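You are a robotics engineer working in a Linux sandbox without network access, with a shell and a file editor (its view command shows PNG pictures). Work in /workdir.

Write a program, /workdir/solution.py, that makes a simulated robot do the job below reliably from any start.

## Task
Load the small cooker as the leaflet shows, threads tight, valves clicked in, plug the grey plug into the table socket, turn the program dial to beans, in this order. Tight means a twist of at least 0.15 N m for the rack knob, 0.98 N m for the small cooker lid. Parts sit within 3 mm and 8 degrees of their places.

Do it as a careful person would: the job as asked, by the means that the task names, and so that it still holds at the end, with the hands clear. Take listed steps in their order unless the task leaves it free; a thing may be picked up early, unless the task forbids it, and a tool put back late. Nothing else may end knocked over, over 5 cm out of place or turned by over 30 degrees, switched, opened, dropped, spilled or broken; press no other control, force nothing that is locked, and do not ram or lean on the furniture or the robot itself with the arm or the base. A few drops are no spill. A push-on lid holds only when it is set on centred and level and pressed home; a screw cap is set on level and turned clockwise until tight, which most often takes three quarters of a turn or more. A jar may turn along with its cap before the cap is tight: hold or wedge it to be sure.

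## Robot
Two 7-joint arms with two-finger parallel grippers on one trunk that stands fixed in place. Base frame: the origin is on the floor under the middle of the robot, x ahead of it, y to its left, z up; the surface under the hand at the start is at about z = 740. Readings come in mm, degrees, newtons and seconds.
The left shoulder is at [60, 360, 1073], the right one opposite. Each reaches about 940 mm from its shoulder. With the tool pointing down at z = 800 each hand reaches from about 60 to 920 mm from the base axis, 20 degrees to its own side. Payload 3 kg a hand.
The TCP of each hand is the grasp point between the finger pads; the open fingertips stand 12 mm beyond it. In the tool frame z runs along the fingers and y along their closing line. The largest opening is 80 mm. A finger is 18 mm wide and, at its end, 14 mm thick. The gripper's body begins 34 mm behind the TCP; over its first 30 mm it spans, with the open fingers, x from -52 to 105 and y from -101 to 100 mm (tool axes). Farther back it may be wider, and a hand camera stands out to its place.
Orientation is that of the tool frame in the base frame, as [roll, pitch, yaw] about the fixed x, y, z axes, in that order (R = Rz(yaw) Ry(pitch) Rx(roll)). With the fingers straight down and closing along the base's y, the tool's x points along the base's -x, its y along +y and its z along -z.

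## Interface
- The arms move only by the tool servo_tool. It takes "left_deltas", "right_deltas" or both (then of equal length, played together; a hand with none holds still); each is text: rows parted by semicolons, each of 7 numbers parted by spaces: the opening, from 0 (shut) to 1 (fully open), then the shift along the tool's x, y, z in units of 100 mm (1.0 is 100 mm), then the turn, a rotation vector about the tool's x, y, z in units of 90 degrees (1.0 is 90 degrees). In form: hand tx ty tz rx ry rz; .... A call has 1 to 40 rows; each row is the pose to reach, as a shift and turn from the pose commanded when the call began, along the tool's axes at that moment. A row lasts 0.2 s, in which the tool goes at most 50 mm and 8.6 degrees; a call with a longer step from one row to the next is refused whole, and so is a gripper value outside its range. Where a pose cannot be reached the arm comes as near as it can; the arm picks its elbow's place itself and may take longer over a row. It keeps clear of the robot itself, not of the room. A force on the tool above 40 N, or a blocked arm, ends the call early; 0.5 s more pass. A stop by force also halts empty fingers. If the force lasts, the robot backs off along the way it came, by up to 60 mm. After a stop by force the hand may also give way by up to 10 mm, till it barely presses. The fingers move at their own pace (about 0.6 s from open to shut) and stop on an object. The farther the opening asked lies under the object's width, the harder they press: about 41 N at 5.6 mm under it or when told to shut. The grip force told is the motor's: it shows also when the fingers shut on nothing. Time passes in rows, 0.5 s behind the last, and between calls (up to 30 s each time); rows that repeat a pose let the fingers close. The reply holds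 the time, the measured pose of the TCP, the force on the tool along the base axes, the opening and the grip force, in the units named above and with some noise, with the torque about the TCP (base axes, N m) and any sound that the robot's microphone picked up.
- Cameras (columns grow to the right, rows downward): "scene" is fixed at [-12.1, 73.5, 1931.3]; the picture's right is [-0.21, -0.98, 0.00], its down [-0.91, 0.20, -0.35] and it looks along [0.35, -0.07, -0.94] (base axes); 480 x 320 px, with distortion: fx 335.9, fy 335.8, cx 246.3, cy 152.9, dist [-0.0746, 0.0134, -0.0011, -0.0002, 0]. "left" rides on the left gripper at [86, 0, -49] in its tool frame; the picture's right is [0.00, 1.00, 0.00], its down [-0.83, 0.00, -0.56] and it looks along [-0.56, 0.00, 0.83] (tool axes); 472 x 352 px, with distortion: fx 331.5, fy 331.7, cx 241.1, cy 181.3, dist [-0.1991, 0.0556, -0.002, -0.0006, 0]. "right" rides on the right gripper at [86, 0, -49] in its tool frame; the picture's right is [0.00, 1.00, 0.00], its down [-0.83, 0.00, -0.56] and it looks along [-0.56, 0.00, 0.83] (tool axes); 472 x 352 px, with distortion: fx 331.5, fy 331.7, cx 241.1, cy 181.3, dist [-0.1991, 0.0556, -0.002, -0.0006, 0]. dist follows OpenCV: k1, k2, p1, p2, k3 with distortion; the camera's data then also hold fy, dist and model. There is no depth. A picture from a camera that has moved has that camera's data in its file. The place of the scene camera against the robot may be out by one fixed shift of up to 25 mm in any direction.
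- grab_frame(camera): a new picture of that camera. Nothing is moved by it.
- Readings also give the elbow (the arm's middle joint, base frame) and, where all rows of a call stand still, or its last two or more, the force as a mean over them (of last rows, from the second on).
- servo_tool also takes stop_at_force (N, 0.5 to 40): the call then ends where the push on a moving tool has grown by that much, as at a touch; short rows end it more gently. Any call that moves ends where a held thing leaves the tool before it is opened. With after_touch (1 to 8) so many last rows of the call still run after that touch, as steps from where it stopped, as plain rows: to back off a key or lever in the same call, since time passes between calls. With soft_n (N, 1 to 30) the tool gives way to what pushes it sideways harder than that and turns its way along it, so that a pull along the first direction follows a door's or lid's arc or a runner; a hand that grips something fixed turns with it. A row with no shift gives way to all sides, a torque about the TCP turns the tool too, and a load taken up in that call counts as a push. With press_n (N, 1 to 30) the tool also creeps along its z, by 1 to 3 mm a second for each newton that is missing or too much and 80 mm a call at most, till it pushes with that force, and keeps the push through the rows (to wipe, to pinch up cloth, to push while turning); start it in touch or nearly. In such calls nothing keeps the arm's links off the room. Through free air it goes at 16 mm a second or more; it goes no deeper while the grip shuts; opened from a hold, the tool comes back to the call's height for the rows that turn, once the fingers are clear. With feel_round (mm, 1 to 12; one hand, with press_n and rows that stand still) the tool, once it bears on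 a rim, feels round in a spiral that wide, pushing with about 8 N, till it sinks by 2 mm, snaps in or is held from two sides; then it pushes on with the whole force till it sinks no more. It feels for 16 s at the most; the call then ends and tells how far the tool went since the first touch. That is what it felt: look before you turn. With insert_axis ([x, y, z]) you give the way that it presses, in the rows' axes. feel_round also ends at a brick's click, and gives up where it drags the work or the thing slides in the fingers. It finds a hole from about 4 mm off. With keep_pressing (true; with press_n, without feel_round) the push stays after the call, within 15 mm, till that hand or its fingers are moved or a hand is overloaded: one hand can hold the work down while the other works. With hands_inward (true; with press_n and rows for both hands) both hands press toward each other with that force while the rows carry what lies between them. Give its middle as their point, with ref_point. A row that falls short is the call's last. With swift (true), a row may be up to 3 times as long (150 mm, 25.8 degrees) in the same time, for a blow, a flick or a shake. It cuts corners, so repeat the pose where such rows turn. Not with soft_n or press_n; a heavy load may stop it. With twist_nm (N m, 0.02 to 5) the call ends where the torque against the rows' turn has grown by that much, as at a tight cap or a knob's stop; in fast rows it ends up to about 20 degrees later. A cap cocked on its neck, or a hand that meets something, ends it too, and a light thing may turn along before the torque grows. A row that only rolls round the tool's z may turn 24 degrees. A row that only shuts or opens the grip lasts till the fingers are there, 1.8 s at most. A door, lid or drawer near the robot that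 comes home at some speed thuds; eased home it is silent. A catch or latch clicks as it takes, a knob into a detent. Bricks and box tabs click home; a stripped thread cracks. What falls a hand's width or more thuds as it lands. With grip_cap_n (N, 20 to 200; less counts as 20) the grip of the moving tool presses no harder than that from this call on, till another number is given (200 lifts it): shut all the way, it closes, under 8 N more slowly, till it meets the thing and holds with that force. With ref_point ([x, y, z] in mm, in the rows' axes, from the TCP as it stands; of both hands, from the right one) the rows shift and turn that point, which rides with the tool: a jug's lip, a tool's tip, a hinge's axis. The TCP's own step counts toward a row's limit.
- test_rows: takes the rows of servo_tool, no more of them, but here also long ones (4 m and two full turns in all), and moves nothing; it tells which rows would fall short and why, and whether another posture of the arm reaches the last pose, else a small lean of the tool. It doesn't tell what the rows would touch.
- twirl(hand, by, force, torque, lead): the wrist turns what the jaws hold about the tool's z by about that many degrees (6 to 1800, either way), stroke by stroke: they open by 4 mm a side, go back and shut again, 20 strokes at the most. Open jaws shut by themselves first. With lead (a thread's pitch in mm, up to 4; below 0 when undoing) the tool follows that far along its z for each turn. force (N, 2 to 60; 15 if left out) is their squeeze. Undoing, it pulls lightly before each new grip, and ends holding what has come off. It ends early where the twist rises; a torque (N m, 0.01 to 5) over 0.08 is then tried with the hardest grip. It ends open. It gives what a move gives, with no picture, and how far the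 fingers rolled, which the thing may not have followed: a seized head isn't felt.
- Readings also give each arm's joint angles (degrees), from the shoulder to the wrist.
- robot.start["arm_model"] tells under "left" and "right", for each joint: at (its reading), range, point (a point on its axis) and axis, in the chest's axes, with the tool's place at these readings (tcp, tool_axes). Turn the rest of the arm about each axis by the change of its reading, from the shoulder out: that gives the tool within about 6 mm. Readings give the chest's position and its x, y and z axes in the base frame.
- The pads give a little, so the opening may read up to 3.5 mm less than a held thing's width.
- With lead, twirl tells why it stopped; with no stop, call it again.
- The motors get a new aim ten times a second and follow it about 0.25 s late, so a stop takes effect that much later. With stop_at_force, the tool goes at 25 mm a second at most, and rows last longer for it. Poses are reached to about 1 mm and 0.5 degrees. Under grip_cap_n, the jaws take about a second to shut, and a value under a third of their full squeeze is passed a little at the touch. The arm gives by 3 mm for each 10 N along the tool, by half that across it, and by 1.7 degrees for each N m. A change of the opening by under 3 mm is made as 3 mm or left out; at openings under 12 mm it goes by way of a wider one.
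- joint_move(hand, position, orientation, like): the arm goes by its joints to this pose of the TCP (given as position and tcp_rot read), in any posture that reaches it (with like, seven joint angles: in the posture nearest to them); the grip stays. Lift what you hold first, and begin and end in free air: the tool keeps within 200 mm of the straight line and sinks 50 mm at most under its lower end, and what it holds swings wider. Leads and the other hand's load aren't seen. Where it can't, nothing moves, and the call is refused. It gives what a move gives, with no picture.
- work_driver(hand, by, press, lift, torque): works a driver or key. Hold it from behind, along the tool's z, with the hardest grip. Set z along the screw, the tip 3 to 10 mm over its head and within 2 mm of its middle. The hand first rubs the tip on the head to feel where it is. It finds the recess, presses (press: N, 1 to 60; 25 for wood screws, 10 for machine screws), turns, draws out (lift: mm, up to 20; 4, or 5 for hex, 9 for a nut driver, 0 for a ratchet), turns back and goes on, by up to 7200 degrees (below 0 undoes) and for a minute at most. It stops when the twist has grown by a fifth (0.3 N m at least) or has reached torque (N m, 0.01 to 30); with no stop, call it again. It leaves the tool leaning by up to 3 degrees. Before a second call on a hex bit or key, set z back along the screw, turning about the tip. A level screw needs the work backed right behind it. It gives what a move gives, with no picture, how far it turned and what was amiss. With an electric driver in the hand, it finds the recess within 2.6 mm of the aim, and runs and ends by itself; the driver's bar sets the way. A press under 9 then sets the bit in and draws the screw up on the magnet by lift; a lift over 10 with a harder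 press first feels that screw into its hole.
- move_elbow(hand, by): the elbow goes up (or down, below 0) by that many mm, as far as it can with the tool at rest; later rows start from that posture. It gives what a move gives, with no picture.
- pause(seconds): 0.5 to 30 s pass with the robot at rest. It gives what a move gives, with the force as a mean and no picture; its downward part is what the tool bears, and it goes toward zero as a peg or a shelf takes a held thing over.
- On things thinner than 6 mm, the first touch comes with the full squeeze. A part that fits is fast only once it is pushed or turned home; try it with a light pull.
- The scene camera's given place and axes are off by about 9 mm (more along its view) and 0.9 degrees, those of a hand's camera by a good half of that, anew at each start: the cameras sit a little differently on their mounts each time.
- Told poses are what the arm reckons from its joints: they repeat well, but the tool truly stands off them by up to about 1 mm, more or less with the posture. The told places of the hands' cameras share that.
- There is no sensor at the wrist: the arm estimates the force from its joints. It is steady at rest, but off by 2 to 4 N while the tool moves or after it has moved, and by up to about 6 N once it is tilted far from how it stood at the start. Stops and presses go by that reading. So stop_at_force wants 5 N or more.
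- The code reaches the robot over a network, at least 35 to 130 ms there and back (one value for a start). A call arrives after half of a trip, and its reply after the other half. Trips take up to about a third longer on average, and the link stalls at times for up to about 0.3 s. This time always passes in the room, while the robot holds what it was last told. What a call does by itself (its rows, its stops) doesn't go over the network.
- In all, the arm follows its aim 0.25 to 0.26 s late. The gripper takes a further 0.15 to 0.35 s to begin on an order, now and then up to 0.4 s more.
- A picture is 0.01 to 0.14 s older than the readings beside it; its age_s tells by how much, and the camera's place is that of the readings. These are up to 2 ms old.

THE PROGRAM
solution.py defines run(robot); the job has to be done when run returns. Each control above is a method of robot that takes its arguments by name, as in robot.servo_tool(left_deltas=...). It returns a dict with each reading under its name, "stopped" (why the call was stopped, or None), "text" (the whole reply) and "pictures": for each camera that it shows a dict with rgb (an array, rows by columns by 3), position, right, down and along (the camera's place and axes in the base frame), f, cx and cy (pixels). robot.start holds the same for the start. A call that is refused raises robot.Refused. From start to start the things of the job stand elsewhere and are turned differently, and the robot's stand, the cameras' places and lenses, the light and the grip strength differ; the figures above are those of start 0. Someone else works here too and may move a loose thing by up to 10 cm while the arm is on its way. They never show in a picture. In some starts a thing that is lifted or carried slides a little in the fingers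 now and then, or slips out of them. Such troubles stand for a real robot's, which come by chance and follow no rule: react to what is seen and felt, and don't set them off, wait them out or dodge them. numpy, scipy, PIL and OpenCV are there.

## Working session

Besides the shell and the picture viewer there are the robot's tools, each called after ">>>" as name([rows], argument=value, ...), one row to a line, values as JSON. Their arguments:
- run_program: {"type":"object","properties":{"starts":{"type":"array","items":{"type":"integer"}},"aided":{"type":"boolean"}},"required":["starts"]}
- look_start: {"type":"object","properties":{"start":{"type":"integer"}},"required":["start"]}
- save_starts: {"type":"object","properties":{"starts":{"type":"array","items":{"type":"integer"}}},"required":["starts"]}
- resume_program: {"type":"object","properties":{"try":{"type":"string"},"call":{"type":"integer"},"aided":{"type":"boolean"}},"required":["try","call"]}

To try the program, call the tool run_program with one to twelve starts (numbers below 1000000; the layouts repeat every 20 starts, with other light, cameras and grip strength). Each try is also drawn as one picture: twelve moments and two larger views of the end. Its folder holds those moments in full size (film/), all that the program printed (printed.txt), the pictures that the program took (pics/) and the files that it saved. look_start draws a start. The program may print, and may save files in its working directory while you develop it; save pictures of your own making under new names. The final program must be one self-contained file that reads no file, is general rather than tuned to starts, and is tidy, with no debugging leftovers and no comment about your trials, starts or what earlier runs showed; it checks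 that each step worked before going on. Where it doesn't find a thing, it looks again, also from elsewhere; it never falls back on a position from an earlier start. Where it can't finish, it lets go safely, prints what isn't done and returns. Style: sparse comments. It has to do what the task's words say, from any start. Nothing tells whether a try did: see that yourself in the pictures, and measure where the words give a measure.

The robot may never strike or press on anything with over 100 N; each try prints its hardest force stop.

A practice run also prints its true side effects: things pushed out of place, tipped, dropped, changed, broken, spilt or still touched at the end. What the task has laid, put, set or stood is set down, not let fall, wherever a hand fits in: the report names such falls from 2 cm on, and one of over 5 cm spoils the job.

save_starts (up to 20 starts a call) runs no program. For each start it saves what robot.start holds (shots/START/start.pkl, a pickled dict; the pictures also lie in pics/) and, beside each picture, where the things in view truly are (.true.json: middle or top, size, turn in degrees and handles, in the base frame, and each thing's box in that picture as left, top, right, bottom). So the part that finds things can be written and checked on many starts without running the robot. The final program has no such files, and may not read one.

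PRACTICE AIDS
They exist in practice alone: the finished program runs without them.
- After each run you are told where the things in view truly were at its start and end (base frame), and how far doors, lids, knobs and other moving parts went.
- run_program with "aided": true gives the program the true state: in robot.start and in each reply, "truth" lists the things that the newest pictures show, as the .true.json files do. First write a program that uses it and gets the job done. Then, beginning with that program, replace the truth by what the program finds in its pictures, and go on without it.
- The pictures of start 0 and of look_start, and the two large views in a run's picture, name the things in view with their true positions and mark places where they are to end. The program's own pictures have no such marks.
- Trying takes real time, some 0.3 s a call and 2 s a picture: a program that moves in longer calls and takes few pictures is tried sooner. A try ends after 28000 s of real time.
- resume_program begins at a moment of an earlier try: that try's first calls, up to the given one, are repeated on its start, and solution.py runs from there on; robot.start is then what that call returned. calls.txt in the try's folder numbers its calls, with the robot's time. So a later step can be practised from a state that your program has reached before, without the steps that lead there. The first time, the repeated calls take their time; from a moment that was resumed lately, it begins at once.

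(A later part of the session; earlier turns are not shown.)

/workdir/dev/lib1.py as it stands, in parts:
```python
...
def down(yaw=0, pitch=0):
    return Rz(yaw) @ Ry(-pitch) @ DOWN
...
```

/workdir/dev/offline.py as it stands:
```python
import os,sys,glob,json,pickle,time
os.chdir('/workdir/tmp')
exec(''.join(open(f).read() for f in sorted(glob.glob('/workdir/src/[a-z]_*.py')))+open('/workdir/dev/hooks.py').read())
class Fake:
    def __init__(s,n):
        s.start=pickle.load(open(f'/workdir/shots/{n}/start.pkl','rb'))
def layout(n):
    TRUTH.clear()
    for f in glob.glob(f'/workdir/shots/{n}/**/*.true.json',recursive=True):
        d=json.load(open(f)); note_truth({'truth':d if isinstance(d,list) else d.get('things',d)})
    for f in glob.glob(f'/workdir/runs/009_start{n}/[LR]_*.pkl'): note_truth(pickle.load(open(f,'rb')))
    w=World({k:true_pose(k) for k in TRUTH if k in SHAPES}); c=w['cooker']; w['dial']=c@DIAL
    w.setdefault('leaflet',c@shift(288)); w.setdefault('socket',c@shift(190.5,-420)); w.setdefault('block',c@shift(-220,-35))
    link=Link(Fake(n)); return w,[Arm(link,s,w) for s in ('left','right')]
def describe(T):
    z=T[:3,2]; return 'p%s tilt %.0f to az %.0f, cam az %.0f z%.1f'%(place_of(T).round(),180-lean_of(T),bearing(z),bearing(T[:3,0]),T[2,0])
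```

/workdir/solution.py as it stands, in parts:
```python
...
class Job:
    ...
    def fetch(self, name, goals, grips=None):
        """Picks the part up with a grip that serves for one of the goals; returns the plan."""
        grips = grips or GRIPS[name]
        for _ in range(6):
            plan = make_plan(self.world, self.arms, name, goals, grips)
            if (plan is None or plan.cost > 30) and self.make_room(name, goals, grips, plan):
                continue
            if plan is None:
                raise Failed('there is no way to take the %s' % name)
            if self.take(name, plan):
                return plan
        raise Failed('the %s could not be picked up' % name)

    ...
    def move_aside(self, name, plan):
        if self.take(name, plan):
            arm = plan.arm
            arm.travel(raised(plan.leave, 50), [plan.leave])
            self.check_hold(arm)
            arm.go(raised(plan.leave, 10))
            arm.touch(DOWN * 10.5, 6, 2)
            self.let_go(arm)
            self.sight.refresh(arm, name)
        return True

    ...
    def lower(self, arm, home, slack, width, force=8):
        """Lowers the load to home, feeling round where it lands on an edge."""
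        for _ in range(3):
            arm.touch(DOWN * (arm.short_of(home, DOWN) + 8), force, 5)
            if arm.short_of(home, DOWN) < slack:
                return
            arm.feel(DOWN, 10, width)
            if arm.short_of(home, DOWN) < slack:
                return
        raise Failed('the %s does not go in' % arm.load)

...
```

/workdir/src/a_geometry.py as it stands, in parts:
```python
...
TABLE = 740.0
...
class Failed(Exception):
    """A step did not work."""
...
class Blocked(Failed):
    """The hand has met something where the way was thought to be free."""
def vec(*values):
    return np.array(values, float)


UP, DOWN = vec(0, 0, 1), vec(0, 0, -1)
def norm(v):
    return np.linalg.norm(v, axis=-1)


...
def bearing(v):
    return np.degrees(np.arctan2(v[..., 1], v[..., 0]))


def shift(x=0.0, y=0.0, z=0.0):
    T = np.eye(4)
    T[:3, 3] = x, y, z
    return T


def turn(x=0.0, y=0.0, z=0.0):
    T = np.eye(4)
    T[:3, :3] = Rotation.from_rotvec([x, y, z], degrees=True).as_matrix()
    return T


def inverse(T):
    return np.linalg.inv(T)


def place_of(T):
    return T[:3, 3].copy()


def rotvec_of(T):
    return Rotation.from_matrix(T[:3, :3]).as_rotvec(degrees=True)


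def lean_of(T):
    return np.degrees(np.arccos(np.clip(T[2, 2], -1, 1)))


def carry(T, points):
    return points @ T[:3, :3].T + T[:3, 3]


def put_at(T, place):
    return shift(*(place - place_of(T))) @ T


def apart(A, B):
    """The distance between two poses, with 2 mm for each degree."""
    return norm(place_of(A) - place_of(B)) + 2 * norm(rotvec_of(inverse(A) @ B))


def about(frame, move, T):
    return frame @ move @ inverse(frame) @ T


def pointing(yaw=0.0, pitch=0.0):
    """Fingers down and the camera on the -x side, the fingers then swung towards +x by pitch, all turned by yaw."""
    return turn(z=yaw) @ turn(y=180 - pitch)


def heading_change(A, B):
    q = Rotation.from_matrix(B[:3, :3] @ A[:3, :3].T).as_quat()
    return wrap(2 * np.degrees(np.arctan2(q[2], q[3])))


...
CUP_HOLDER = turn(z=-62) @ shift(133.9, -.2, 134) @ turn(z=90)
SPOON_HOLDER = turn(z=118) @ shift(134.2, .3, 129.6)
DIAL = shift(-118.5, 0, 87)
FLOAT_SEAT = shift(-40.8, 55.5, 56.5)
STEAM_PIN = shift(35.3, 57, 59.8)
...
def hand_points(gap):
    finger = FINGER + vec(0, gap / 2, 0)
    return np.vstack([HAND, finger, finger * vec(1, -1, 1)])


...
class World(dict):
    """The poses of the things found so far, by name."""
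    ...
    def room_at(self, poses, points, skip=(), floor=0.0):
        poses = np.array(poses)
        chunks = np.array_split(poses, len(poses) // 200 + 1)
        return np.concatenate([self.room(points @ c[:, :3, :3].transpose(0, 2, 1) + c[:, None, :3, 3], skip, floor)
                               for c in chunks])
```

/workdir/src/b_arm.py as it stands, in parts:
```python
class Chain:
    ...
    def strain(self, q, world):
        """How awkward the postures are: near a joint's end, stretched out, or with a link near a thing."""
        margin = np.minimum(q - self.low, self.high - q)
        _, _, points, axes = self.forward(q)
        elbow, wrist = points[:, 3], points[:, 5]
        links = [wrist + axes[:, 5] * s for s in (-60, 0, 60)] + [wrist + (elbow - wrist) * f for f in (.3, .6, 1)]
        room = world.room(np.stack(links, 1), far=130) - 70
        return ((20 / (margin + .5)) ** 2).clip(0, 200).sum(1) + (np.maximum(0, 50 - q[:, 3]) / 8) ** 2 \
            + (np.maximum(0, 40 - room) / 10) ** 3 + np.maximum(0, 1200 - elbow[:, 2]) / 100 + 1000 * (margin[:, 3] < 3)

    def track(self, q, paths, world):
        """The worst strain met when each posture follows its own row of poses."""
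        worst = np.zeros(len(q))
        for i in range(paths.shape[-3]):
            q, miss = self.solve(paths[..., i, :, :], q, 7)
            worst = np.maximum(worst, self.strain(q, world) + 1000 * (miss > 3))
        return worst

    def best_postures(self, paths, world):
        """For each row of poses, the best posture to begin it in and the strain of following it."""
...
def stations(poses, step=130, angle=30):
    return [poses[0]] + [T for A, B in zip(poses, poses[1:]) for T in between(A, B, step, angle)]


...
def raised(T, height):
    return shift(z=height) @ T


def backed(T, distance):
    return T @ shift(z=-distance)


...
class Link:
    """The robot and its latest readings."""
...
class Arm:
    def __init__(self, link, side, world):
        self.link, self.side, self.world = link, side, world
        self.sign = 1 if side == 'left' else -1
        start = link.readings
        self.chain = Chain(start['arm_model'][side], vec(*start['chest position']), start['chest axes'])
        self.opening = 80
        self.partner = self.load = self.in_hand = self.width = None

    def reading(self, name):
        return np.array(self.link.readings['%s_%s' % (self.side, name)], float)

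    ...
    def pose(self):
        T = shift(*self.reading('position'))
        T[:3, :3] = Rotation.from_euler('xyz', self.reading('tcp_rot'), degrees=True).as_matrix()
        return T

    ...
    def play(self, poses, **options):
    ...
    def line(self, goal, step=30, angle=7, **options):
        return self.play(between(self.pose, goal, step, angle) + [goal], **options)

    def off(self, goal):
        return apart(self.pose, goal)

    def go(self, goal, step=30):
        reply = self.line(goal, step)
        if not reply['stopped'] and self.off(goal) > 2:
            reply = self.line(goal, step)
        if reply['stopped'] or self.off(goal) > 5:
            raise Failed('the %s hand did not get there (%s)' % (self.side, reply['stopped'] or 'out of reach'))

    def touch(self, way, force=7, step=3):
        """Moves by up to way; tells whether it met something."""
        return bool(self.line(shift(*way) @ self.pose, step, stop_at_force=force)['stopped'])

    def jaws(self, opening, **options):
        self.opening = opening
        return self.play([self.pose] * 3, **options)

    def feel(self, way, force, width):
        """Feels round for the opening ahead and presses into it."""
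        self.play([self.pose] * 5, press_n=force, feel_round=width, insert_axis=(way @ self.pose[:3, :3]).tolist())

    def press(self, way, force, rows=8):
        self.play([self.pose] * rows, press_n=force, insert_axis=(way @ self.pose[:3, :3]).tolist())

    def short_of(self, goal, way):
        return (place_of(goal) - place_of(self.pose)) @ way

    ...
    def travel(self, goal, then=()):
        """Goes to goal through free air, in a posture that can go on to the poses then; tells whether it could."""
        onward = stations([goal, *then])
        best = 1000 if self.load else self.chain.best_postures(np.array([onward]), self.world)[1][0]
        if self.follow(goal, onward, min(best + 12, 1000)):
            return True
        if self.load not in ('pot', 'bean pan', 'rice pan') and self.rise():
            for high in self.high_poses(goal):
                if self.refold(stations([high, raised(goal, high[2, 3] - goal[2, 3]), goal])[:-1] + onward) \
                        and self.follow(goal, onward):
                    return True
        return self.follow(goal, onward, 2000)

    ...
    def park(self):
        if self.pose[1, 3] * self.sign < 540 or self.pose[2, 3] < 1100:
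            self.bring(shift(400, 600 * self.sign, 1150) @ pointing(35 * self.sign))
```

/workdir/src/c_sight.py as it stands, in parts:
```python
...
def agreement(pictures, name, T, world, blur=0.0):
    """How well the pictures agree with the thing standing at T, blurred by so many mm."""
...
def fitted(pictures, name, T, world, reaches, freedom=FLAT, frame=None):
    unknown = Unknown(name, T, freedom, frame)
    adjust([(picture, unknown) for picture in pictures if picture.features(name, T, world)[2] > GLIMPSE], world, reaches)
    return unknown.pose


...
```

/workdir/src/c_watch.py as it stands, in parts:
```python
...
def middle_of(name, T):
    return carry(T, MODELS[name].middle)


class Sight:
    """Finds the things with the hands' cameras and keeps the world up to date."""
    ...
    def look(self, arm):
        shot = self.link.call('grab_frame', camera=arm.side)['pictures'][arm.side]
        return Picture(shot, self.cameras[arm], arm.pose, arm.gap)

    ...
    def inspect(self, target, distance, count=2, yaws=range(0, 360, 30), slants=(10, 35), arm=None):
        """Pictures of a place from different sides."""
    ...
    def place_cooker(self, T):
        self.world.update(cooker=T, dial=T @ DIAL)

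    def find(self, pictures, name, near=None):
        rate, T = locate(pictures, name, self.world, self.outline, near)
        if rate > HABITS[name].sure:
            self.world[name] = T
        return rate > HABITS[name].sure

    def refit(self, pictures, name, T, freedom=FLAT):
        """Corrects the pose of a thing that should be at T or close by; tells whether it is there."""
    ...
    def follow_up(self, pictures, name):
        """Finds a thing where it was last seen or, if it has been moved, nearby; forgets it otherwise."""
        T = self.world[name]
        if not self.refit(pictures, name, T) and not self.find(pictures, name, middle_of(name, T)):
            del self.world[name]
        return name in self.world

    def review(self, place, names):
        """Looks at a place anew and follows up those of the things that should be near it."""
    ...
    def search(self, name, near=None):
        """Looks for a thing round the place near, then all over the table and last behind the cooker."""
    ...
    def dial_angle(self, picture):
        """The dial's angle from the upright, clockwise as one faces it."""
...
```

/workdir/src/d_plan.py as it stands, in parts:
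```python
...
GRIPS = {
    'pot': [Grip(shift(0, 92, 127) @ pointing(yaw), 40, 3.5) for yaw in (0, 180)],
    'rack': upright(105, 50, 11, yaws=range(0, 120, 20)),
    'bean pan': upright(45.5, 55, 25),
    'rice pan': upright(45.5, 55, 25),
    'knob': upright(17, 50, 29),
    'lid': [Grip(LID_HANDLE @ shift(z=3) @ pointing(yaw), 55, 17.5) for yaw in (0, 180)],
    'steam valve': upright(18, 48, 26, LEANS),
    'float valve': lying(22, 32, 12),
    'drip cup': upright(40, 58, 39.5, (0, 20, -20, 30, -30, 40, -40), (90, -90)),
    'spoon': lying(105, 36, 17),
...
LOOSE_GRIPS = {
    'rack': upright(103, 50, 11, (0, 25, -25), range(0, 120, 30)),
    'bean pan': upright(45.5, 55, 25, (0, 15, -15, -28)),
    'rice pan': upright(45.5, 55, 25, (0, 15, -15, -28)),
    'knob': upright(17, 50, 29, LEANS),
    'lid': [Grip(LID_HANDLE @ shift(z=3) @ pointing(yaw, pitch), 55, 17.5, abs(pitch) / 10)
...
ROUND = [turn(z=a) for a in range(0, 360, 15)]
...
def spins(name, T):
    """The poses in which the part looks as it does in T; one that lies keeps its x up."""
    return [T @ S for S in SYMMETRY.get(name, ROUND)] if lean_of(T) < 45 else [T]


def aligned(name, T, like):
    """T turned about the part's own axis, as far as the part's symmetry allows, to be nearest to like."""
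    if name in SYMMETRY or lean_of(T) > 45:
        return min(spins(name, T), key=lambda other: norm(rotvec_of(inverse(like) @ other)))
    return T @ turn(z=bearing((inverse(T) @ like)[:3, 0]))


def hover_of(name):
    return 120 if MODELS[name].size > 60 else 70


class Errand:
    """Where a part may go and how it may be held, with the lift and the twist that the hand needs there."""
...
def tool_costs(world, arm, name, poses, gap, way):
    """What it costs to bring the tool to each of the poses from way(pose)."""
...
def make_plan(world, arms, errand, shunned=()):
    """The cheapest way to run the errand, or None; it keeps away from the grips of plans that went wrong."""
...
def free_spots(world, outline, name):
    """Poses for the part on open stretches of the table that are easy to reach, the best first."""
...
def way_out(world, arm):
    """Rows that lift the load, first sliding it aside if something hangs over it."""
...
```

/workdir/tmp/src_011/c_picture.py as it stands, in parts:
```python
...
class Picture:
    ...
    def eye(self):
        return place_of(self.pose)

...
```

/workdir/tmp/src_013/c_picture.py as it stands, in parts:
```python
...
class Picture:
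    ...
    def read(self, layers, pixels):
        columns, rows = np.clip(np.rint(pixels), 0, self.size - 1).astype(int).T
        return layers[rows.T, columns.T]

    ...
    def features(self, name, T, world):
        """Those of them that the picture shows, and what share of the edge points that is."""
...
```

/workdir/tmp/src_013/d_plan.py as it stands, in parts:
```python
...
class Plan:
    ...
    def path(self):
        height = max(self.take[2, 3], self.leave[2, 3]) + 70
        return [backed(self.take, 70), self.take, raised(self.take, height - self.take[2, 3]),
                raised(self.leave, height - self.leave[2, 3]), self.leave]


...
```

```bash
cd /workdir && python - <<'E'
p='/workdir/src/b_arm.py'; s=open(p).read()
a=s.index("        return ((20 / (margin + .5))"); b=s.index("    def track(")
s=s[:a]+'''        return (((20 / (margin + .5)) ** 2).clip(0, 200).sum(1) + 1000 * (margin[:, 3] < 3)
                + (np.maximum(0, 65 - margin[:, [0, 2]]) ** 2).sum(1) / 200 + (np.maximum(0, 50 - q[:, 3]) / 8) ** 2
                + (np.maximum(0, 40 - room) / 10) ** 3 + np.maximum(0, 1200 - elbow[:, 2]) / 100)

'''+s[b:]
s=s.replace("self.partner = self.load = self.in_hand = self.width = None","self.partner = self.load = self.in_hand = self.width = self.trail = None")
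open(p,'w').write(s)
E
cat > src/e_job.py <<'E'


# Heights over the cooker's foot at which the stacked parts sit.
SEATED = {'pot': 60, 'rack': 63, 'bean pan': 79, 'rice pan': 121, 'knob': 163, 'lid': 186}
SMALL = ('knob', 'steam valve', 'float valve', 'drip cup')
OFF, BEANS = -120, 90


class Handler:
    """Picks parts up, carries them and sets them down."""

    def __init__(self, robot):
        self.link, self.world = Link(robot), World(robot=np.eye(4))
        self.arms = [Arm(self.link, side, self.world) for side in ('left', 'right')]
        self.arms[0].partner, self.arms[1].partner = self.arms[::-1]
        self.sight = Sight(self.link, self.arms, self.world)
        self.done, self.shunned, self.last_seen, self.regrips = [], [], {}, []

    def loose(self):
        return [name for name in GRIPS if name not in self.done]

    def fetch(self, errand):
        """Picks the part up with a grip that serves for the errand; returns the plan."""
        name = errand.name
        for _ in range(8):
            if name not in self.world:
                self.sight.search(name, self.last_seen.get(name))
            plan = make_plan(self.world, self.arms, errand, self.shunned)
            if (plan is None or plan.cost > 40) and self.make_room(errand, plan):
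                continue
            if plan is None:
                raise Failed('there is no way to take the %s' % name)
            if self.take(name, plan):
                return plan
        raise Failed('the %s could not be picked up' % name)

    def approach(self, plan):
        plan.arm.partner.park()
        plan.arm.opening = plan.grip.opening
        if plan.arm.travel(plan.path[0], plan.path[1:]):
            return True
        self.shunned.append(plan)
        return False

    def take(self, name, plan):
        """Grips and lifts the part; tells whether that worked."""
        arm, grip = plan.arm, plan.grip
        expected = plan.take @ inverse(grip.tool)
        self.last_seen[name] = place = middle_of(name, expected)
        if not self.approach(plan):
            return False
        if not self.sight.follow_up([self.sight.look(arm)], name):
            self.sight.search(name, place)
            if apart(aligned(name, self.world[name], expected), expected) > 12 or not self.approach(plan):
                return False
        take = aligned(name, self.world[name], expected) @ grip.tool
        if apart(take, plan.take) > 30 or self.world.room_at([take], hand_points(grip.opening), [name], floor=15)[0] < 0:
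            return False
        arm.line(backed(take, 32))
        arm.line(take, 5, stop_at_force=9)
        if arm.off(take) < 5:
            arm.jaws(0, grip_cap_n=25 if name == 'drip cup' else 200)
        if abs(arm.gap - grip.width) > 2.5:
            arm.jaws(grip.opening)
            arm.line(backed(take, 70), 20)
            self.shunned.append(plan)
            self.sight.review(place, self.loose())
            return False
        missed = inverse(arm.pose) @ take
        arm.in_hand = shift(missed[0, 3], 0, missed[2, 3]) @ turn(y=rotvec_of(missed)[1]) @ inverse(grip.tool)
        arm.load, arm.width = name, arm.gap
        del self.world[name]
        arm.trail = [arm.pose] + way_out(self.world, arm)
        if arm.play(arm.trail[1:])['stopped']:
            raise Blocked('the %s could not be lifted' % name)
        return True

    def check_hold(self, arm):
        """Looks at the load; one that has slid in the fingers is to be gripped anew, or else taken as it now sits."""
        name, picture = arm.load, self.sight.look(arm)
        pads = picture.tool @ shift(z=3)
        freedom = (.3, .3, 1, 1.2, .7, 4) if name == 'pot' else (.7, .3, .7, 0, 1, 0)
        settled = fitted([picture], name, arm.load_pose, self.world, (8, 4, 2), freedom, pads)
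        moved = slid(picture, name, settled, self.world)
        before, after = (agreement([picture], name, T, self.world) for T in (settled, moved))
        if after > max(.4, before + .17) and apart(settled, moved) > 5:
            self.regrips.append(name)
            if self.regrips.count(name) < 3:
                raise Failed('the %s has slid in the fingers' % name)
            settled = moved
        elif name not in ('pot', 'rack'):
            return
        arm.in_hand = inverse(picture.tool) @ settled

    def let_go(self, arm, wider=14, way=None):
        name, resting = arm.load, arm.load_pose
        arm.jaws(arm.gap + wider)
        arm.load, self.world[name] = None, resting
        self.last_seen[name] = middle_of(name, resting)
        arm.line(backed(arm.pose, hover_of(name)) if way is None else shift(*way * hover_of(name)) @ arm.pose, 25)

    def set_down(self, arm, trail):
        """Follows the trail down till the load rests, and lets go of it."""
        name = arm.load
        arm.bring(trail[0], trail[-1:])
        arm.play(stations(trail + [raised(trail[-1], -2)], 4, 4), stop_at_force=7)
        rests = put_at(trail[-1] @ arm.in_hand, place_of(trail[-1] @ arm.in_hand))
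        self.let_go(arm)
        self.world[name] = rests
        self.sight.follow_up([self.sight.look(arm)], name)

    def move_aside(self, name, plan):
        if self.take(name, plan):
            self.set_down(plan.arm, [raised(plan.leave, 35), plan.leave])

    def make_room(self, errand, direct):
        """Moves the part to a spot from which it is easier to take, or else a neighbour out of its way."""
        name, world = errand.name, self.world
        if name not in LOOSE_GRIPS:
            return False
        tries = 0
        for spot in free_spots(world, self.sight.outline, name):
            later = make_plan(World(world, **{name: spot}), self.arms, errand)
            if later and later.cost < 30:
                plan = make_plan(world, self.arms, Errand(name, spins(name, spot), LOOSE_GRIPS[name]), self.shunned)
                if plan and plan.cost < (direct.cost - 10 if direct else 1000):
                    self.move_aside(name, plan)
                    return True
                tries += 1
                if tries == 3:
                    break
        here = place_of(world[name])
        neighbours = [other for other in SMALL if other in world and other in self.loose() and other != name]
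        for other in sorted(neighbours, key=lambda other: norm(place_of(world[other]) - here)) if direct is None else ():
            if norm(place_of(world[other]) - here) < 160:
                spots = [T for T in free_spots(world, self.sight.outline, other) if norm(place_of(T) - here) > 180]
                plan = make_plan(world, self.arms, Errand(other, spots, LOOSE_GRIPS[other]), self.shunned) if spots else None
                if plan:
                    self.move_aside(other, plan)
                    return True
        return False

    def recover(self, failure):
        """Empties the hands after a failure, putting a load back where it was taken from."""
        for arm in self.arms:
            if arm.load and arm.opening == 0 and not isinstance(failure, Dropped):
                try:
                    self.set_down(arm, arm.trail[::-1])
                except Dropped:
                    pass
            if arm.load:
                self.last_seen[arm.load], arm.load = middle_of(arm.load, arm.load_pose), None
                arm.jaws(60)
                arm.line(raised(arm.pose, 60))


class Job(Handler):
    def seat(self, name):
        return self.world['cooker'] @ shift(z=SEATED[name])

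    def on_post(self, name):
        return put_at(self.seat(name), vec(*self.world['rack'][:2, 3], self.seat(name)[2, 3]))

    def bring(self, name, goal, entry, way=DOWN, twist=0):
        """Fetches the part and holds it entry mm short of goal; returns the arm and the tool's pose at the goal."""
        plan = self.fetch(Errand(name, spins(name, goal), GRIPS[name], entry + 25, twist))
        arm = plan.arm
        arm.bring(shift(*-way * (entry + 25)) @ plan.leave, [plan.leave, plan.leave @ turn(z=twist)])
        goal = plan.leave @ inverse(plan.grip.tool)
        self.check_hold(arm)
        home = aligned(name, goal, plan.leave @ arm.in_hand) @ inverse(arm.in_hand)
        if name == 'pot':
            home = put_at(plan.leave, place_of(plan.leave) + place_of(goal) - place_of(plan.leave @ arm.in_hand))
        arm.go(shift(*-way * entry) @ home)
        return arm, home

    def insert(self, arm, home, slack, width, force=8, way=DOWN):
        """Moves the load to within slack of home, feeling round where it lands on an edge."""
        entry = arm.pose
        for _ in range(3):
            arm.touch(way * (arm.short_of(home, way) + 4), force, 5 if arm.short_of(home, way) > 30 else 2)
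            if arm.short_of(home, way) >= slack:
                arm.feel(way, 10, width)
            if arm.short_of(home, way) < slack:
                return
        arm.line(shift(*way * arm.short_of(entry, way)) @ arm.pose, 10)
        raise Failed('the %s does not go in' % arm.load)

    def confirm(self, arm, name, goal, tolerance=None):
        """Checks by eye that the part is at goal. One that cannot be made out counts as there if it is nowhere else."""
        self.world[name] = goal
        pictures = [self.sight.look(arm)]
        for last in (False, True):
            seen = self.sight.refit(pictures, name, goal, AFLOAT)
            if seen and norm(place_of(self.world[name]) - place_of(goal)) < (tolerance or 6):
                return
            if not last:
                pictures += self.sight.inspect(middle_of(name, goal), 260, slants=(5, 25), arm=arm)
        if not seen:
            try:
                self.sight.search(name, middle_of(name, goal))
            except Failed:
                self.world[name] = goal
                return
        if tolerance or not seen:
            raise Failed('the %s is not in its place' % name)

    def check_cooker(self):
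        """Looks at the cooker from both sides and follows it, with what is in it, if it has moved."""
        before, pictures = self.world['cooker'], []
        for holder in (CUP_HOLDER, SPOON_HOLDER):
            target = place_of(before @ holder)
            outward = bearing(target - place_of(before))
            pictures += self.sight.inspect(target * .5 + place_of(before @ shift(z=240)) * .5, 300, 1,
                                           outward + 180 + vec(-25, 0, 25), (20, 30))
        inside = {name: self.world.pop(name) for name in self.done if name != 'plug'}
        moved = not self.sight.refit(pictures, 'cooker', before) and self.sight.find(pictures, 'cooker', place_of(before))
        self.sight.place_cooker(self.world['cooker'])
        move = self.world['cooker'] @ inverse(before) if moved or apart(self.world['cooker'], before) > 4 else np.eye(4)
        self.world.update({name: move @ T for name, T in inside.items()})
        return pictures

    def load_pot(self):
        arm, home = self.bring('pot', raised(self.seat('pot'), 12), 126)
        self.insert(arm, home, 8, 6, 10)
        self.let_go(arm, 26, UP)
        self.confirm(arm, 'pot', self.seat('pot'))

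    def load_rack(self):
        goal = self.seat('rack') @ turn(z=34)
        arm, home = self.bring('rack', goal, 150)
        self.insert(arm, home, 6, 3)
        self.let_go(arm, 30)
        self.confirm(arm, 'rack', goal, 2.5)

    def load_pan(self, name):
        arm, home = self.bring(name, raised(self.on_post('rice pan'), 2), 84)
        self.insert(arm, home, 6, 5)
        self.let_go(arm, 25)
        self.confirm(arm, name, self.on_post(name))

    def screw_knob(self):
        goal = self.on_post('knob')
        arm, home = self.bring('knob', goal, 18)
        self.insert(arm, home, 8, 3, 6)
        for _ in range(5):
            reply = self.link.call('twirl', hand=arm.side, by=1200, force=20, torque=.25, lead=1)
            if 'twist' in (reply['stopped'] or ''):
                break
        tight = 'twist' in (reply['stopped'] or '') and arm.short_of(home, DOWN) < 2.5
        if not tight:
            self.link.call('twirl', hand=arm.side, by=-1800, force=20, lead=-1)
            arm.jaws(0)
            raise Failed('the knob does not screw down')
        self.let_go(arm)
        self.confirm(arm, 'knob', goal)

    def lock_lid(self):
        arm, home = self.bring('lid', self.seat('lid') @ turn(z=-54), 22, twist=62)
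        self.insert(arm, home, 5, 5, 14)
        axis, begun, rest = shift(*place_of(self.world['cooker'])), arm.pose, arm.reading('moment')[2]

        def swivel(angle, **options):
            rows = [about(axis, turn(z=-a), arm.pose) for a in np.linspace(0, angle, int(abs(angle)) // 3 + 2)[1:]]
            arm.play(rows + rows[-1:] * 3, **options)
            return -heading_change(begun, arm.pose), arm.reading('moment')[2] - rest

        for stroke in (30, 10, 5, 5, 4, 4, 4):
            turned, twist = swivel(stroke, press_n=16)
            if twist > 1.35:
                break
        if turned < 33 or twist < 1.15:
            swivel(-turned)
            raise Failed('the lid does not lock')
        self.let_go(arm, 30)
        self.confirm(arm, 'lid', self.seat('lid') @ turn(z=-90))
        self.sight.refit(self.check_cooker(), 'lid', self.world['lid'], SETTLED)

    def fit_valve(self, name, goal, entry):
        clicks = self.link.clicks
        arm, home = self.bring(name, goal, entry)
        self.insert(arm, home, 7, 3, 6)
        if name == 'steam valve':
            arm.press(DOWN, 22, 5)
        self.let_go(arm, 13, UP)
        self.confirm(arm, name, goal)
        tops = [put_at(goal, place_of(self.world[name])) @ S @ shift(0, 7, 36) @ pointing() for S in ROUND]
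        top = tops[np.argmin(tool_costs(self.world, arm, name, tops, 0, raised) + [arm.off(T) / 100 for T in tops])]
        for force in (22, 32):
            if self.link.clicks > clicks:
                return
            arm.opening = 0
            arm.bring(raised(top, 30), [top])
            arm.go(raised(top, 10))
            arm.touch(DOWN * 16, 6, 2)
            arm.press(DOWN, force, 5)
            arm.line(raised(arm.pose, 70), 25)
            self.confirm(arm, name, goal)
        if self.link.clicks == clicks:
            raise Failed('the %s does not click in' % name)

    def stow(self, name, goal, entry, slack):
        arm, home = self.bring(name, goal, entry)
        self.insert(arm, home, slack, 4, 6)
        self.let_go(arm)
        self.confirm(arm, name, goal, 5)

    def plug_in(self):
        if 'socket' not in self.world:
            self.sight.search('socket')
        socket = self.world['socket']
        pictures = self.sight.inspect(place_of(socket @ shift(z=45)), 220, 2, bearing(socket[:3, 0]) + vec(-30, 0, 30), (48, 58))
        if not self.sight.follow_up(pictures, 'socket'):
            raise Failed('the socket was not found')
        goal, way = self.world['socket'] @ shift(-3, 0, 34.8), self.world['socket'][:3, 0]
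        clicks = self.link.clicks
        arm, home = self.bring('plug', goal, 26, way)
        self.insert(arm, home, 15, 3, 7, way)
        for force in (28, 30, 30):
            if self.link.clicks == clicks:
                arm.press(way, force)
        if self.link.clicks == clicks:
            arm.line(shift(*-way * 30) @ arm.pose, 10)
            raise Failed('the plug does not go home')
        self.let_go(arm, 18)
        self.confirm(arm, 'plug', goal)

    def set_dial(self):
        pivot = self.world['cooker'] @ DIAL

        def tool(roll, back=0):
            return pivot @ turn(x=roll) @ shift(-20 - back) @ pointing(180, -75)

        onward = [tool(-48), tool(0), tool(45)]
        for arm in sorted(self.arms, key=lambda arm: arm.chain.best_postures(np.array([onward]), self.world)[1][0]):
            arm.partner.park()
            arm.opening = 55
            if arm.travel(tool(0, 50), onward):
                break
        else:
            raise Failed('the dial is out of reach')
        for _ in range(6):
            angle = self.sight.dial_angle(self.sight.look(arm))
            if angle > BEANS - 3.5:
                return
            roll = (angle + 55) % 90 - 55
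            arm.opening = 55 if round((angle - roll) / 90) % 2 else 36
            arm.go(tool(roll, 26))
            arm.line(tool(roll), 5, stop_at_force=8)
            arm.jaws(0, grip_cap_n=20)
            roll = min(45, roll + BEANS + 4 - angle)
            arm.line(tool(roll), 5, 5)
            arm.jaws(arm.gap + 20)
            arm.line(tool(roll, 26), 10)
            arm.go(tool(0, 50))
        raise Failed('the dial does not reach beans')

    def steps(self):
        world = self.world
        return {
            'survey': self.sight.survey,
            'pot': self.load_pot,
            'rack': self.load_rack,
            'bean pan': lambda: self.load_pan('bean pan'),
            'rice pan': lambda: self.load_pan('rice pan'),
            'knob': self.screw_knob,
            'lid': self.lock_lid,
            'steam valve': lambda: self.fit_valve('steam valve', world['lid'] @ STEAM_PIN @ shift(z=-11.8), 18),
            'float valve': lambda: self.fit_valve('float valve', world['lid'] @ FLOAT_SEAT @ shift(z=-10.5), 16),
            'drip cup': lambda: self.stow('drip cup', world['cooker'] @ CUP_HOLDER @ shift(z=-20), 28, 8),
            'spoon': lambda: self.stow('spoon', world['cooker'] @ SPOON_HOLDER @ shift(z=-45), 53, 10),
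            'plug': self.plug_in,
            'dial': self.set_dial,
        }

    def attempt(self, name, step):
        for last in (False, False, False, False, True):
            try:
                step()
                return self.done.append(name)
            except Failed as failure:
                self.recover(failure)
                if last:
                    raise
                if name != 'survey':
                    self.check_cooker()

    def run(self):
        steps = self.steps()
        try:
            for name, step in steps.items():
                self.attempt(name, step)
        except Failed as failure:
            print('Stopped, as %s. Not done: %s.' % (failure, ', '.join(name for name in steps if name not in self.done)))
        for arm in self.arms:
            if not arm.load:
                arm.travel(raised(arm.pose, max(0, 1100 - arm.pose[2, 3])))


def run(robot):
    Job(robot).run()
E
python - <<'E'
p='/workdir/src/e_job.py'; s=open(p).read()
s=s.replace("""        rests = put_at(trail[-1] @ arm.in_hand, place_of(trail[-1] @ arm.in_hand))
        self.let_go(arm)
        self.world[name] = rests
""","""        self.let_go(arm)
        self.world[name] = trail[-1] @ arm.in_hand
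""")
s=s.replace("for name in self.done if name != 'plug'}","for name in self.done if name in GRIPS and name != 'plug'}")
open(p,'w').write(s)
E
cat > dev/hooks.py <<'E'


# ---------------- dev hooks (logging only: the truth is written to the log and never used)
import pickle, time, traceback
np.set_printoptions(precision=1, suppress=True, linewidth=200)
NAMES = {'small cooker': 'cooker', 'small inner pot': 'pot', 'pan rack': 'rack', 'rack knob': 'knob', 'small cooker lid': 'lid', 'rice spoon': 'spoon', 'grey plug': 'plug', 'table socket': 'socket', 'pin block': 'block', 'program dial': 'dial'}
TRUTH = {}; LOG = []; NCALL = [0]; DEV = {'step': 'start', 'fresh': set()}
def note_truth(reply):
    for t in reply.get('truth') or []: TRUTH[NAMES.get(t['name'], t['name'])] = t
def true_pose(name):
    t = TRUTH[name]; c = vec(*t['centre']); yaw = t.get('yaw', 0); foot = shift(c[0], c[1], t.get('foot_top_z', [0])[0])
    lying = turn(y=-90)
    if name == 'cooker': return shift(2, 2) @ foot @ turn(z=yaw + 90)
    if name == 'dial': return shift(c[0] + 7, c[1], 827) @ turn(x=t.get('now', 0) - 120)
    if name in ('leaflet', 'block'): return shift(c[0], c[1], TABLE)
    if name == 'socket': return shift(c[0] - 11.5, c[1], TABLE)
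    if name == 'plug': return foot @ turn(z=yaw + 90) @ shift(7.5)
    if name == 'spoon' and t['tilt'] > 60: return shift(*c) @ turn(z=yaw + 90) @ lying @ shift(z=-85)
    if name == 'float valve' and t['tilt'] > 60: return shift(*c) @ turn(z=yaw + 180) @ lying @ shift(z=-12)
    return foot @ turn(z=yaw)
def say(*a):
    print(*a, file=DEV['log'], flush=True)
def versus(name, T):
    if name not in DEV['fresh'] or T is None or name == 'leaflet': return 'at %s yaw %.0f' % (place_of(T), bearing(T[:3, 0])) if T is not None else ''
    t = TRUTH[name]; R = true_pose(name); m = vec(0, 0, {'float valve': 12, 'spoon': 85}.get(name, 0))
    axis = 2 if lean_of(T) > 45 else 0
    return 'at %s err %s yaw %.1f/%.0f tilt %.1f/%s' % (place_of(T), carry(T, m) - carry(R, m), bearing(T[:3, axis]), bearing(R[:3, axis]), lean_of(T), t.get('tilt'))
_call = Link.call
def call(self, control, **a):
    NCALL[0] += 1; side = a.get('hand') or a.get('camera') or ('left' if 'left_deltas' in a else 'right')
    try: r = _call(self, control, **a)
    except Failed as e: say('#%d' % NCALL[0], side[0], e); raise
    if control == 'grab_frame':
        note_truth(r); DEV['fresh'] = {NAMES.get(t['name'], t['name']) for t in r.get('truth') or []}; DEV['shot'] = r
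    elif control == 'test_rows':
        if 'short' in r['text']: say('#%d test' % NCALL[0], side[0], r['text'][r['text'].find('('):][:150])
    else:
        extra = [l for l in r['text'].split('\n') if l and not l.startswith(('left', 'right', 'chest', 'time_s'))]
        say('#%d t%.0f %s %s %s p%s r%s F%s M%s gap %s q%s %s' % (NCALL[0], r['time_s'], control[:6], side[0], {k: v for k, v in a.items() if not k.endswith('deltas') and k not in ('hand', 'position', 'orientation', 'like', 'insert_axis')} or '', r[side + '_position'], r[side + '_tcp_rot'], r[side + '_contact_force'], r[side + '_moment'], r[side + '_finger_gap'], np.round(r[side + '_joint angles']).astype(int).tolist(), ' | '.join(extra)))
    return r
Link.call = call
def hook(cls, name):
    def deco(f):
        old = getattr(cls, name); setattr(cls, name, lambda self, *a, **k: f(old, self, *a, **k))
    return deco
@hook(Sight, 'look')
def _(old, s, arm):
    p = old(s, arm); r = DEV['shot']; p.file = name = '%03d_%s' % (NCALL[0], DEV['step'][:5].strip())
    pickle.dump(dict(pic=r['pictures'][arm.side], pose=arm.pose, gap=arm.gap, truth=r.get('truth'), side=arm.side, world=dict(s.world), error=s.cameras[arm].error.copy(), load=arm.load, in_hand=arm.in_hand), open(name + '.pkl', 'wb'))
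    say('   look', name, arm.side[0]); return p
@hook(Sight, 'survey')
def _(old, s):
    t = time.time(); c = time.process_time(); old(s); DEV['fresh'] = set(TRUTH)
    say('SURVEY real %.0f cpu %.0f' % (time.time() - t, time.process_time() - c), [c.error for c in s.cameras.values()], 'missing', [k for k in HABITS if k not in s.world])
    for k in HABITS:
        if k in s.world: say('   ', k, versus(k, s.world[k]))
    pickle.dump((dict(s.world), s.outline), open('survey.pkl', 'wb'))
@hook(Sight, 'refit')
def _(old, s, pictures, name, T, *a):
    r = old(s, pictures, name, T, *a); F = s.world[name] if r else T
    say('   REFIT', name, r, 'rate %.2f share %.2f moved %s' % (agreement(pictures, name, F, s.world), max([p.features(name, F, s.world)[2] for p in pictures] + [0]), place_of(F) - place_of(T)), versus(name, F)); return r
_locate = locate
def locate(pictures, name, *a, **k):
    r = _locate(pictures, name, *a, **k); say('   LOCATE', name, '%.2f' % r[0], versus(name, r[1]) if DEV['step'] != 'survey' else ''); return r
@hook(Sight, 'search')
def _(old, s, name, near=None):
    say('SEARCH', name, near); old(s, name, near)
@hook(Sight, 'dial_angle')
def _(old, s, p):
    a = old(s, p); say('   DIAL %.1f rate %.2f' % (a, agreement([p], 'dial', s.world['dial'], s.world)), TRUTH.get('dial', {}).get('now')); return a
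_slid = slid
def slid(picture, name, T, world):
    M = _slid(picture, name, T, world); arm = DEV['arm']
    say('   HELD', name, 'rates %.2f %.2f %.2f apart %.1f' % (*(agreement([picture], name, X, world) for X in (arm.load_pose, T, M)), apart(T, M)), '\n      nominal', versus(name, arm.load_pose), '\n      settled', versus(name, T), '\n      moved  ', versus(name, M)); return M
@hook(Handler, 'check_hold')
def _(old, s, arm):
    DEV['arm'] = arm; old(s, arm)
@hook(Handler, 'take')
def _(old, s, name, p):
    say('PLAN', name, p.arm.side, '%.1f' % p.cost, place_of(p.take), place_of(p.leave), round(180 - lean_of(p.take))); r = old(s, name, p)
    if not r: say('TAKE FAILED')
    return r
@hook(Handler, 'recover')
def _(old, s, failure):
    say('FAILURE', type(failure).__name__, failure); print('retry', DEV['step'], failure); old(s, failure)
@hook(Job, 'attempt')
def _(old, s, name, step):
    DEV['step'] = name; say('STEP', name, 'real %.0f cpu %.0f' % (time.time() - DEV['t0'], time.process_time())); old(s, name, step)
def run(robot):
    DEV['log'] = open('log.txt', 'w'); DEV['t0'] = time.time()
    try: Job(robot).run()
    except Exception: say(traceback.format_exc()); raise
    say('END real %.0f cpu %.0f' % (time.time() - DEV['t0'], time.process_time()))
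E
cat > dev/t9.py <<'E'
exec(open('/workdir/dev/offline.py').read())
for n in map(int,sys.argv[1:]):
    w,arms=layout(n); w['robot']=np.eye(4); c=w['cooker']; C=place_of(c); costs=[]; t0=time.time()
    outline=np.array([[-1,0,C[0]-310],[1,0,-C[0]-387],[0,1,-C[1]-592],[0,-1,C[1]-592]])
    lid=c@shift(z=186)@turn(z=-90); notes=[]
    goals={'pot':(c@shift(z=72),126),'rack':(c@shift(z=63)@turn(z=34),150),'bean pan':(c@shift(z=123),84),'rice pan':(c@shift(z=123),84),'knob':(c@shift(z=163),18),'lid':(lid@turn(z=36),22),'steam valve':(lid@STEAM_PIN@shift(z=-12),18),'float valve':(lid@FLOAT_SEAT@shift(z=-10),16),'drip cup':(c@CUP_HOLDER@shift(z=-20),28),'spoon':(c@SPOON_HOLDER@shift(z=-45),53),'plug':(w['socket']@shift(-3,0,35),26)}
    class H(Handler):
        def __init__(s): s.world,s.arms,s.done,s.shunned=w,arms,[],[]; s.sight=s; s.outline=outline
        def move_aside(s,name,p): notes.append('     aside %s %s c%.0f %s -> %s'%(name,p.arm.side,p.cost,describe(p.take),place_of(p.leave).round())); w[name]=p.leave@inverse(p.grip.tool)
    h=H()
    for name,(g,entry) in goals.items():
        if name not in w: costs.append('?'); continue
        e=Errand(name,spins(name,g),GRIPS[name],entry+25,62*(name=='lid'))
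        for _ in range(4):
            p=make_plan(w,arms,e)
            if p and p.cost<=40: break
            notes.append('   %s %s: %s'%(name,(place_of(w[name])-C)[:2].round(),p and '%s c%.1f  %s'%(p.arm.side,p.cost,describe(p.take))))
            if not h.make_room(e,p): notes.append('     NO ROOM'); break
        costs.append('%s%.0f'%(p.arm.side[0],p.cost) if p else 'NONE'); h.done.append(name)
        w[name]=lid if name=='lid' else g if name not in ('pot','rack','bean pan','rice pan') else c@shift(z=SEATED[name])
    print('start',n,C[:2],*costs,'%.0fs'%(time.time()-t0)); print(*notes,sep='\n',end='\n' if notes else '',flush=True)
E
export OMP_NUM_THREADS=1 OPENBLAS_NUM_THREADS=1; (timeout 560 python dev/t9.py 0 1 2 3 4 5 6 7 8 9 > tmp/a.txt 2>&1 &  timeout 560 python dev/t9.py 10 11 12 13 14 15 16 17 18 19 > tmp/b.txt 2>&1; wait); cat tmp/a.txt tmp/b.txt
```

```text
start 0 [490.  26.] l8 r16 l8 l8 l4 l10 r8 ? r15 r31 r9 11s
   rice pan [-186.  477.]: None
     aside rice pan left c7 p[304. 503. 786.] tilt 28 to az -142, cam az -142 z0.5 -> [520. 390. 786.]
   knob [-191.   17.]: None
     aside knob left c10 p[299.  43. 757.] tilt 30 to az 29, cam az 29 z0.5 -> [520. 300. 757.]
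start 1 [540. -24.] l8 l12 l8 l14 r12 r10 r12 NONE r18 r8 r7 30s
   steam valve [-157.  -14.]: None
     aside drip cup left c5 p[351.  31. 774.] tilt 0 to az 10, cam az -170 z-0.0 -> [610. 300. 774.]
   float valve [-204.  123.]: None
     NO ROOM
   drip cup [ 70. 324.]: right c98.7  p[610. 300. 782.] tilt 40 to az -0, cam az 180 z-0.6
     aside drip cup left c3 p[610. 300. 774.] tilt 0 to az -90, cam az 90 z-0.0 -> [490. 270. 774.]
start 2 [590. -74.] l8 l11 l10 l14 r6 r6 r9 NONE r12 r6 r7 15s
   float valve [-167. -183.]: None
     NO ROOM
start 3 [ 490. -124.] l9 r12 l11 r16 l11 l6 l29 NONE r16 r13 r7 25s
   lid [-145. -315.]: right c64.1  p[ 335. -446.  824.] tilt 0 to az 126, cam az -54 z-0.0
     aside lid right c17 p[ 335. -446.  824.] tilt 20 to az 126, cam az -54 z-0.3 -> [510. 263. 824.]
   float valve [-216.   36.]: None
     aside drip cup left c5 p[332. -34. 774.] tilt 0 to az -10, cam az 170 z-0.0 -> [490. 150. 774.]
   float valve [-216.   36.]: None
     NO ROOM
start 4 [540. -24.] l8 r15 l8 l17 l5 r10 r11 ? r9 r8 r7 9s
   drip cup [-211. -121.]: right c43.6  p[ 329. -145.  780.] tilt 30 to az 85, cam az 85 z0.5
     aside drip cup right c11 p[ 329. -145.  774.] tilt 0 to az -5, cam az 175 z-0.0 -> [ 490. -300.  774.]
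start 5 [640. -24.] l8 l9 l8 l12 l5 r4 l13 NONE r11 r7 r7 14s
   float valve [-253.  -86.]: None
     NO ROOM
start 6 [540. -24.] l8 l13 l8 l15 r9 r11 r7 ? r26 r9 r7 7s
start 7 [590. -24.] l8 l10 l8 l11 r6 r4 r6 ? r18 r10 r7 9s
   drip cup [-162.    9.]: None
     aside drip cup left c27 p[428. -15. 777.] tilt 45 to az 1, cam az 1 z0.7 -> [520. 270. 777.]
start 8 [490. -24.] l8 r14 l8 l9 l5 l12 r6 NONE r18 l20 r7 37s
   rice pan [-208.  519.]: None
     aside rice pan left c9 p[282. 495. 786.] tilt 28 to az -164, cam az -164 z0.5 -> [520. 390. 786.]
   knob [-162.  -47.]: None
     aside knob left c14 p[328. -71. 757.] tilt 15 to az -1, cam az 179 z-0.3 -> [520. 240. 757.]
   float valve [-278. -118.]: None
     aside drip cup left c8 p[ 311. -144.  774.] tilt 0 to az 14, cam az -166 z-0.0 -> [550. 360. 774.]
   float valve [-278. -118.]: None
     NO ROOM
   drip cup [ 60. 384.]: right c533.0  p[550. 360. 780.] tilt 30 to az 90, cam az -90 z-0.5
     aside drip cup left c4 p[550. 360. 774.] tilt 0 to az 0, cam az 180 z-0.0 -> [520. 270. 774.]
   spoon [ -39. -557.]: right c283.3  p[ 350. -554.  756.] tilt 25 to az -15, cam az -15 z0.4
     aside spoon right c6 p[ 366. -558.  756.] tilt 35 to az 165, cam az 165 z0.6 -> [ 368. -358.  756.]
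start 9 [490. -74.] l8 r13 l10 l10 l8 l5 r13 ? r13 r37 r7 8s
   rice pan [-162.  493.]: None
     aside rice pan left c8 p[328. 419. 786.] tilt 28 to az -179, cam az -179 z0.5 -> [520. 390. 786.]
   lid [-145. -315.]: None
     aside lid left c16 p[ 335. -396.  824.] tilt 20 to az -54, cam az 126 z-0.3 -> [510. 323. 824.]
start 10 [590. -74.] l8 ? l10 l13 r7 r7 r11 ? r29 r7 r7 7s
   drip cup [-168.   14.]: None
     aside drip cup left c14 p[422. -60. 777.] tilt 45 to az -8, cam az -8 z0.7 -> [520. 210. 777.]
start 11 [540. -24.] l8 r14 l8 l15 l4 r9 r7 NONE r9 r10 r7 18s
   knob [-169.   13.]: None
     aside knob left c12 p[371. -11. 760.] tilt 45 to az -11, cam az -11 z0.7 -> [550. 360. 760.]
   float valve [-50. 242.]: None
     NO ROOM
   drip cup [-176.  -85.]: None
     aside drip cup right c5 p[ 364. -109.  774.] tilt 0 to az 4, cam az -176 z-0.0 -> [ 490. -300.  774.]
start 12 [640.  26.] l8 l10 l8 l9 l8 r4 l5 NONE r12 r34 r7 15s
   float valve [-210.  156.]: None
     NO ROOM
start 13 [540. -24.] l8 l13 l8 l14 l6 r9 r12 ? r16 r9 r7 6s
start 14 [490. -74.] l8 r12 l11 l10 l6 l5 r10 NONE r15 r11 r7 21s
   rice pan [-210.  505.]: None
     aside rice pan left c13 p[280. 431. 786.] tilt 28 to az -170, cam az -170 z0.5 -> [520. 390. 786.]
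   knob [-173.   56.]: None
     aside knob left c7 p[317. -18. 757.] tilt 15 to az -4, cam az 176 z-0.3 -> [520. 210. 757.]
   lid [-125. -336.]: right c47.3  p[ 353. -410.  824.] tilt 0 to az 90, cam az -90 z-0.0
     aside lid left c18 p[ 353. -410.  824.] tilt 20 to az -90, cam az 90 z-0.3 -> [510. 323. 824.]
   float valve [-280.    1.]: None
     NO ROOM
start 15 [540. -24.] l8 l12 l8 l16 l4 r9 r11 ? r12 l17 r7 13s
   knob [-282.  400.]: right c41.1  p[258. 376. 757.] tilt 0 to az -110, cam az 70 z-0.0
     aside knob left c9 p[258. 376. 763.] tilt 55 to az -170, cam az -170 z0.8 -> [520. 240. 763.]
   spoon [-115. -508.]: None
     aside spoon right c6 p[ 337. -536.  756.] tilt 35 to az -177, cam az -177 z0.6 -> [ 398. -388.  756.]
start 16 [ 590. -124.] l9 r9 l11 l15 l9 r6 r8 NONE r9 r5 r7 24s
   float valve [-143.  -75.]: None
     aside drip cup right c7 p[ 333. -240.  774.] tilt 25 to az -162, cam az -162 z0.4 -> [ 490. -390.  774.]
   float valve [-143.  -75.]: None
     NO ROOM
start 17 [540.  26.] l8 r16 l8 l20 r7 r9 l8 ? r11 r15 r7 7s
start 18 [540. -24.] l8 l13 l8 l11 l7 r9 r9 ? r18 r8 r7 10s
   drip cup [-110.  194.]: None
     aside drip cup left c4 p[430. 170. 774.] tilt 0 to az -67, cam az 113 z-0.0 -> [520. 270. 774.]
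start 19 [590.  26.] l8 l12 l8 l11 l5 r5 l7 NONE r9 r10 r7 21s
   float valve [-170.  -58.]: None
     aside drip cup right c5 p[322.  79. 774.] tilt 0 to az 93, cam az -87 z-0.0 -> [ 520. -270.  774.]
   float valve [-170.  -58.]: None
     NO ROOM
```

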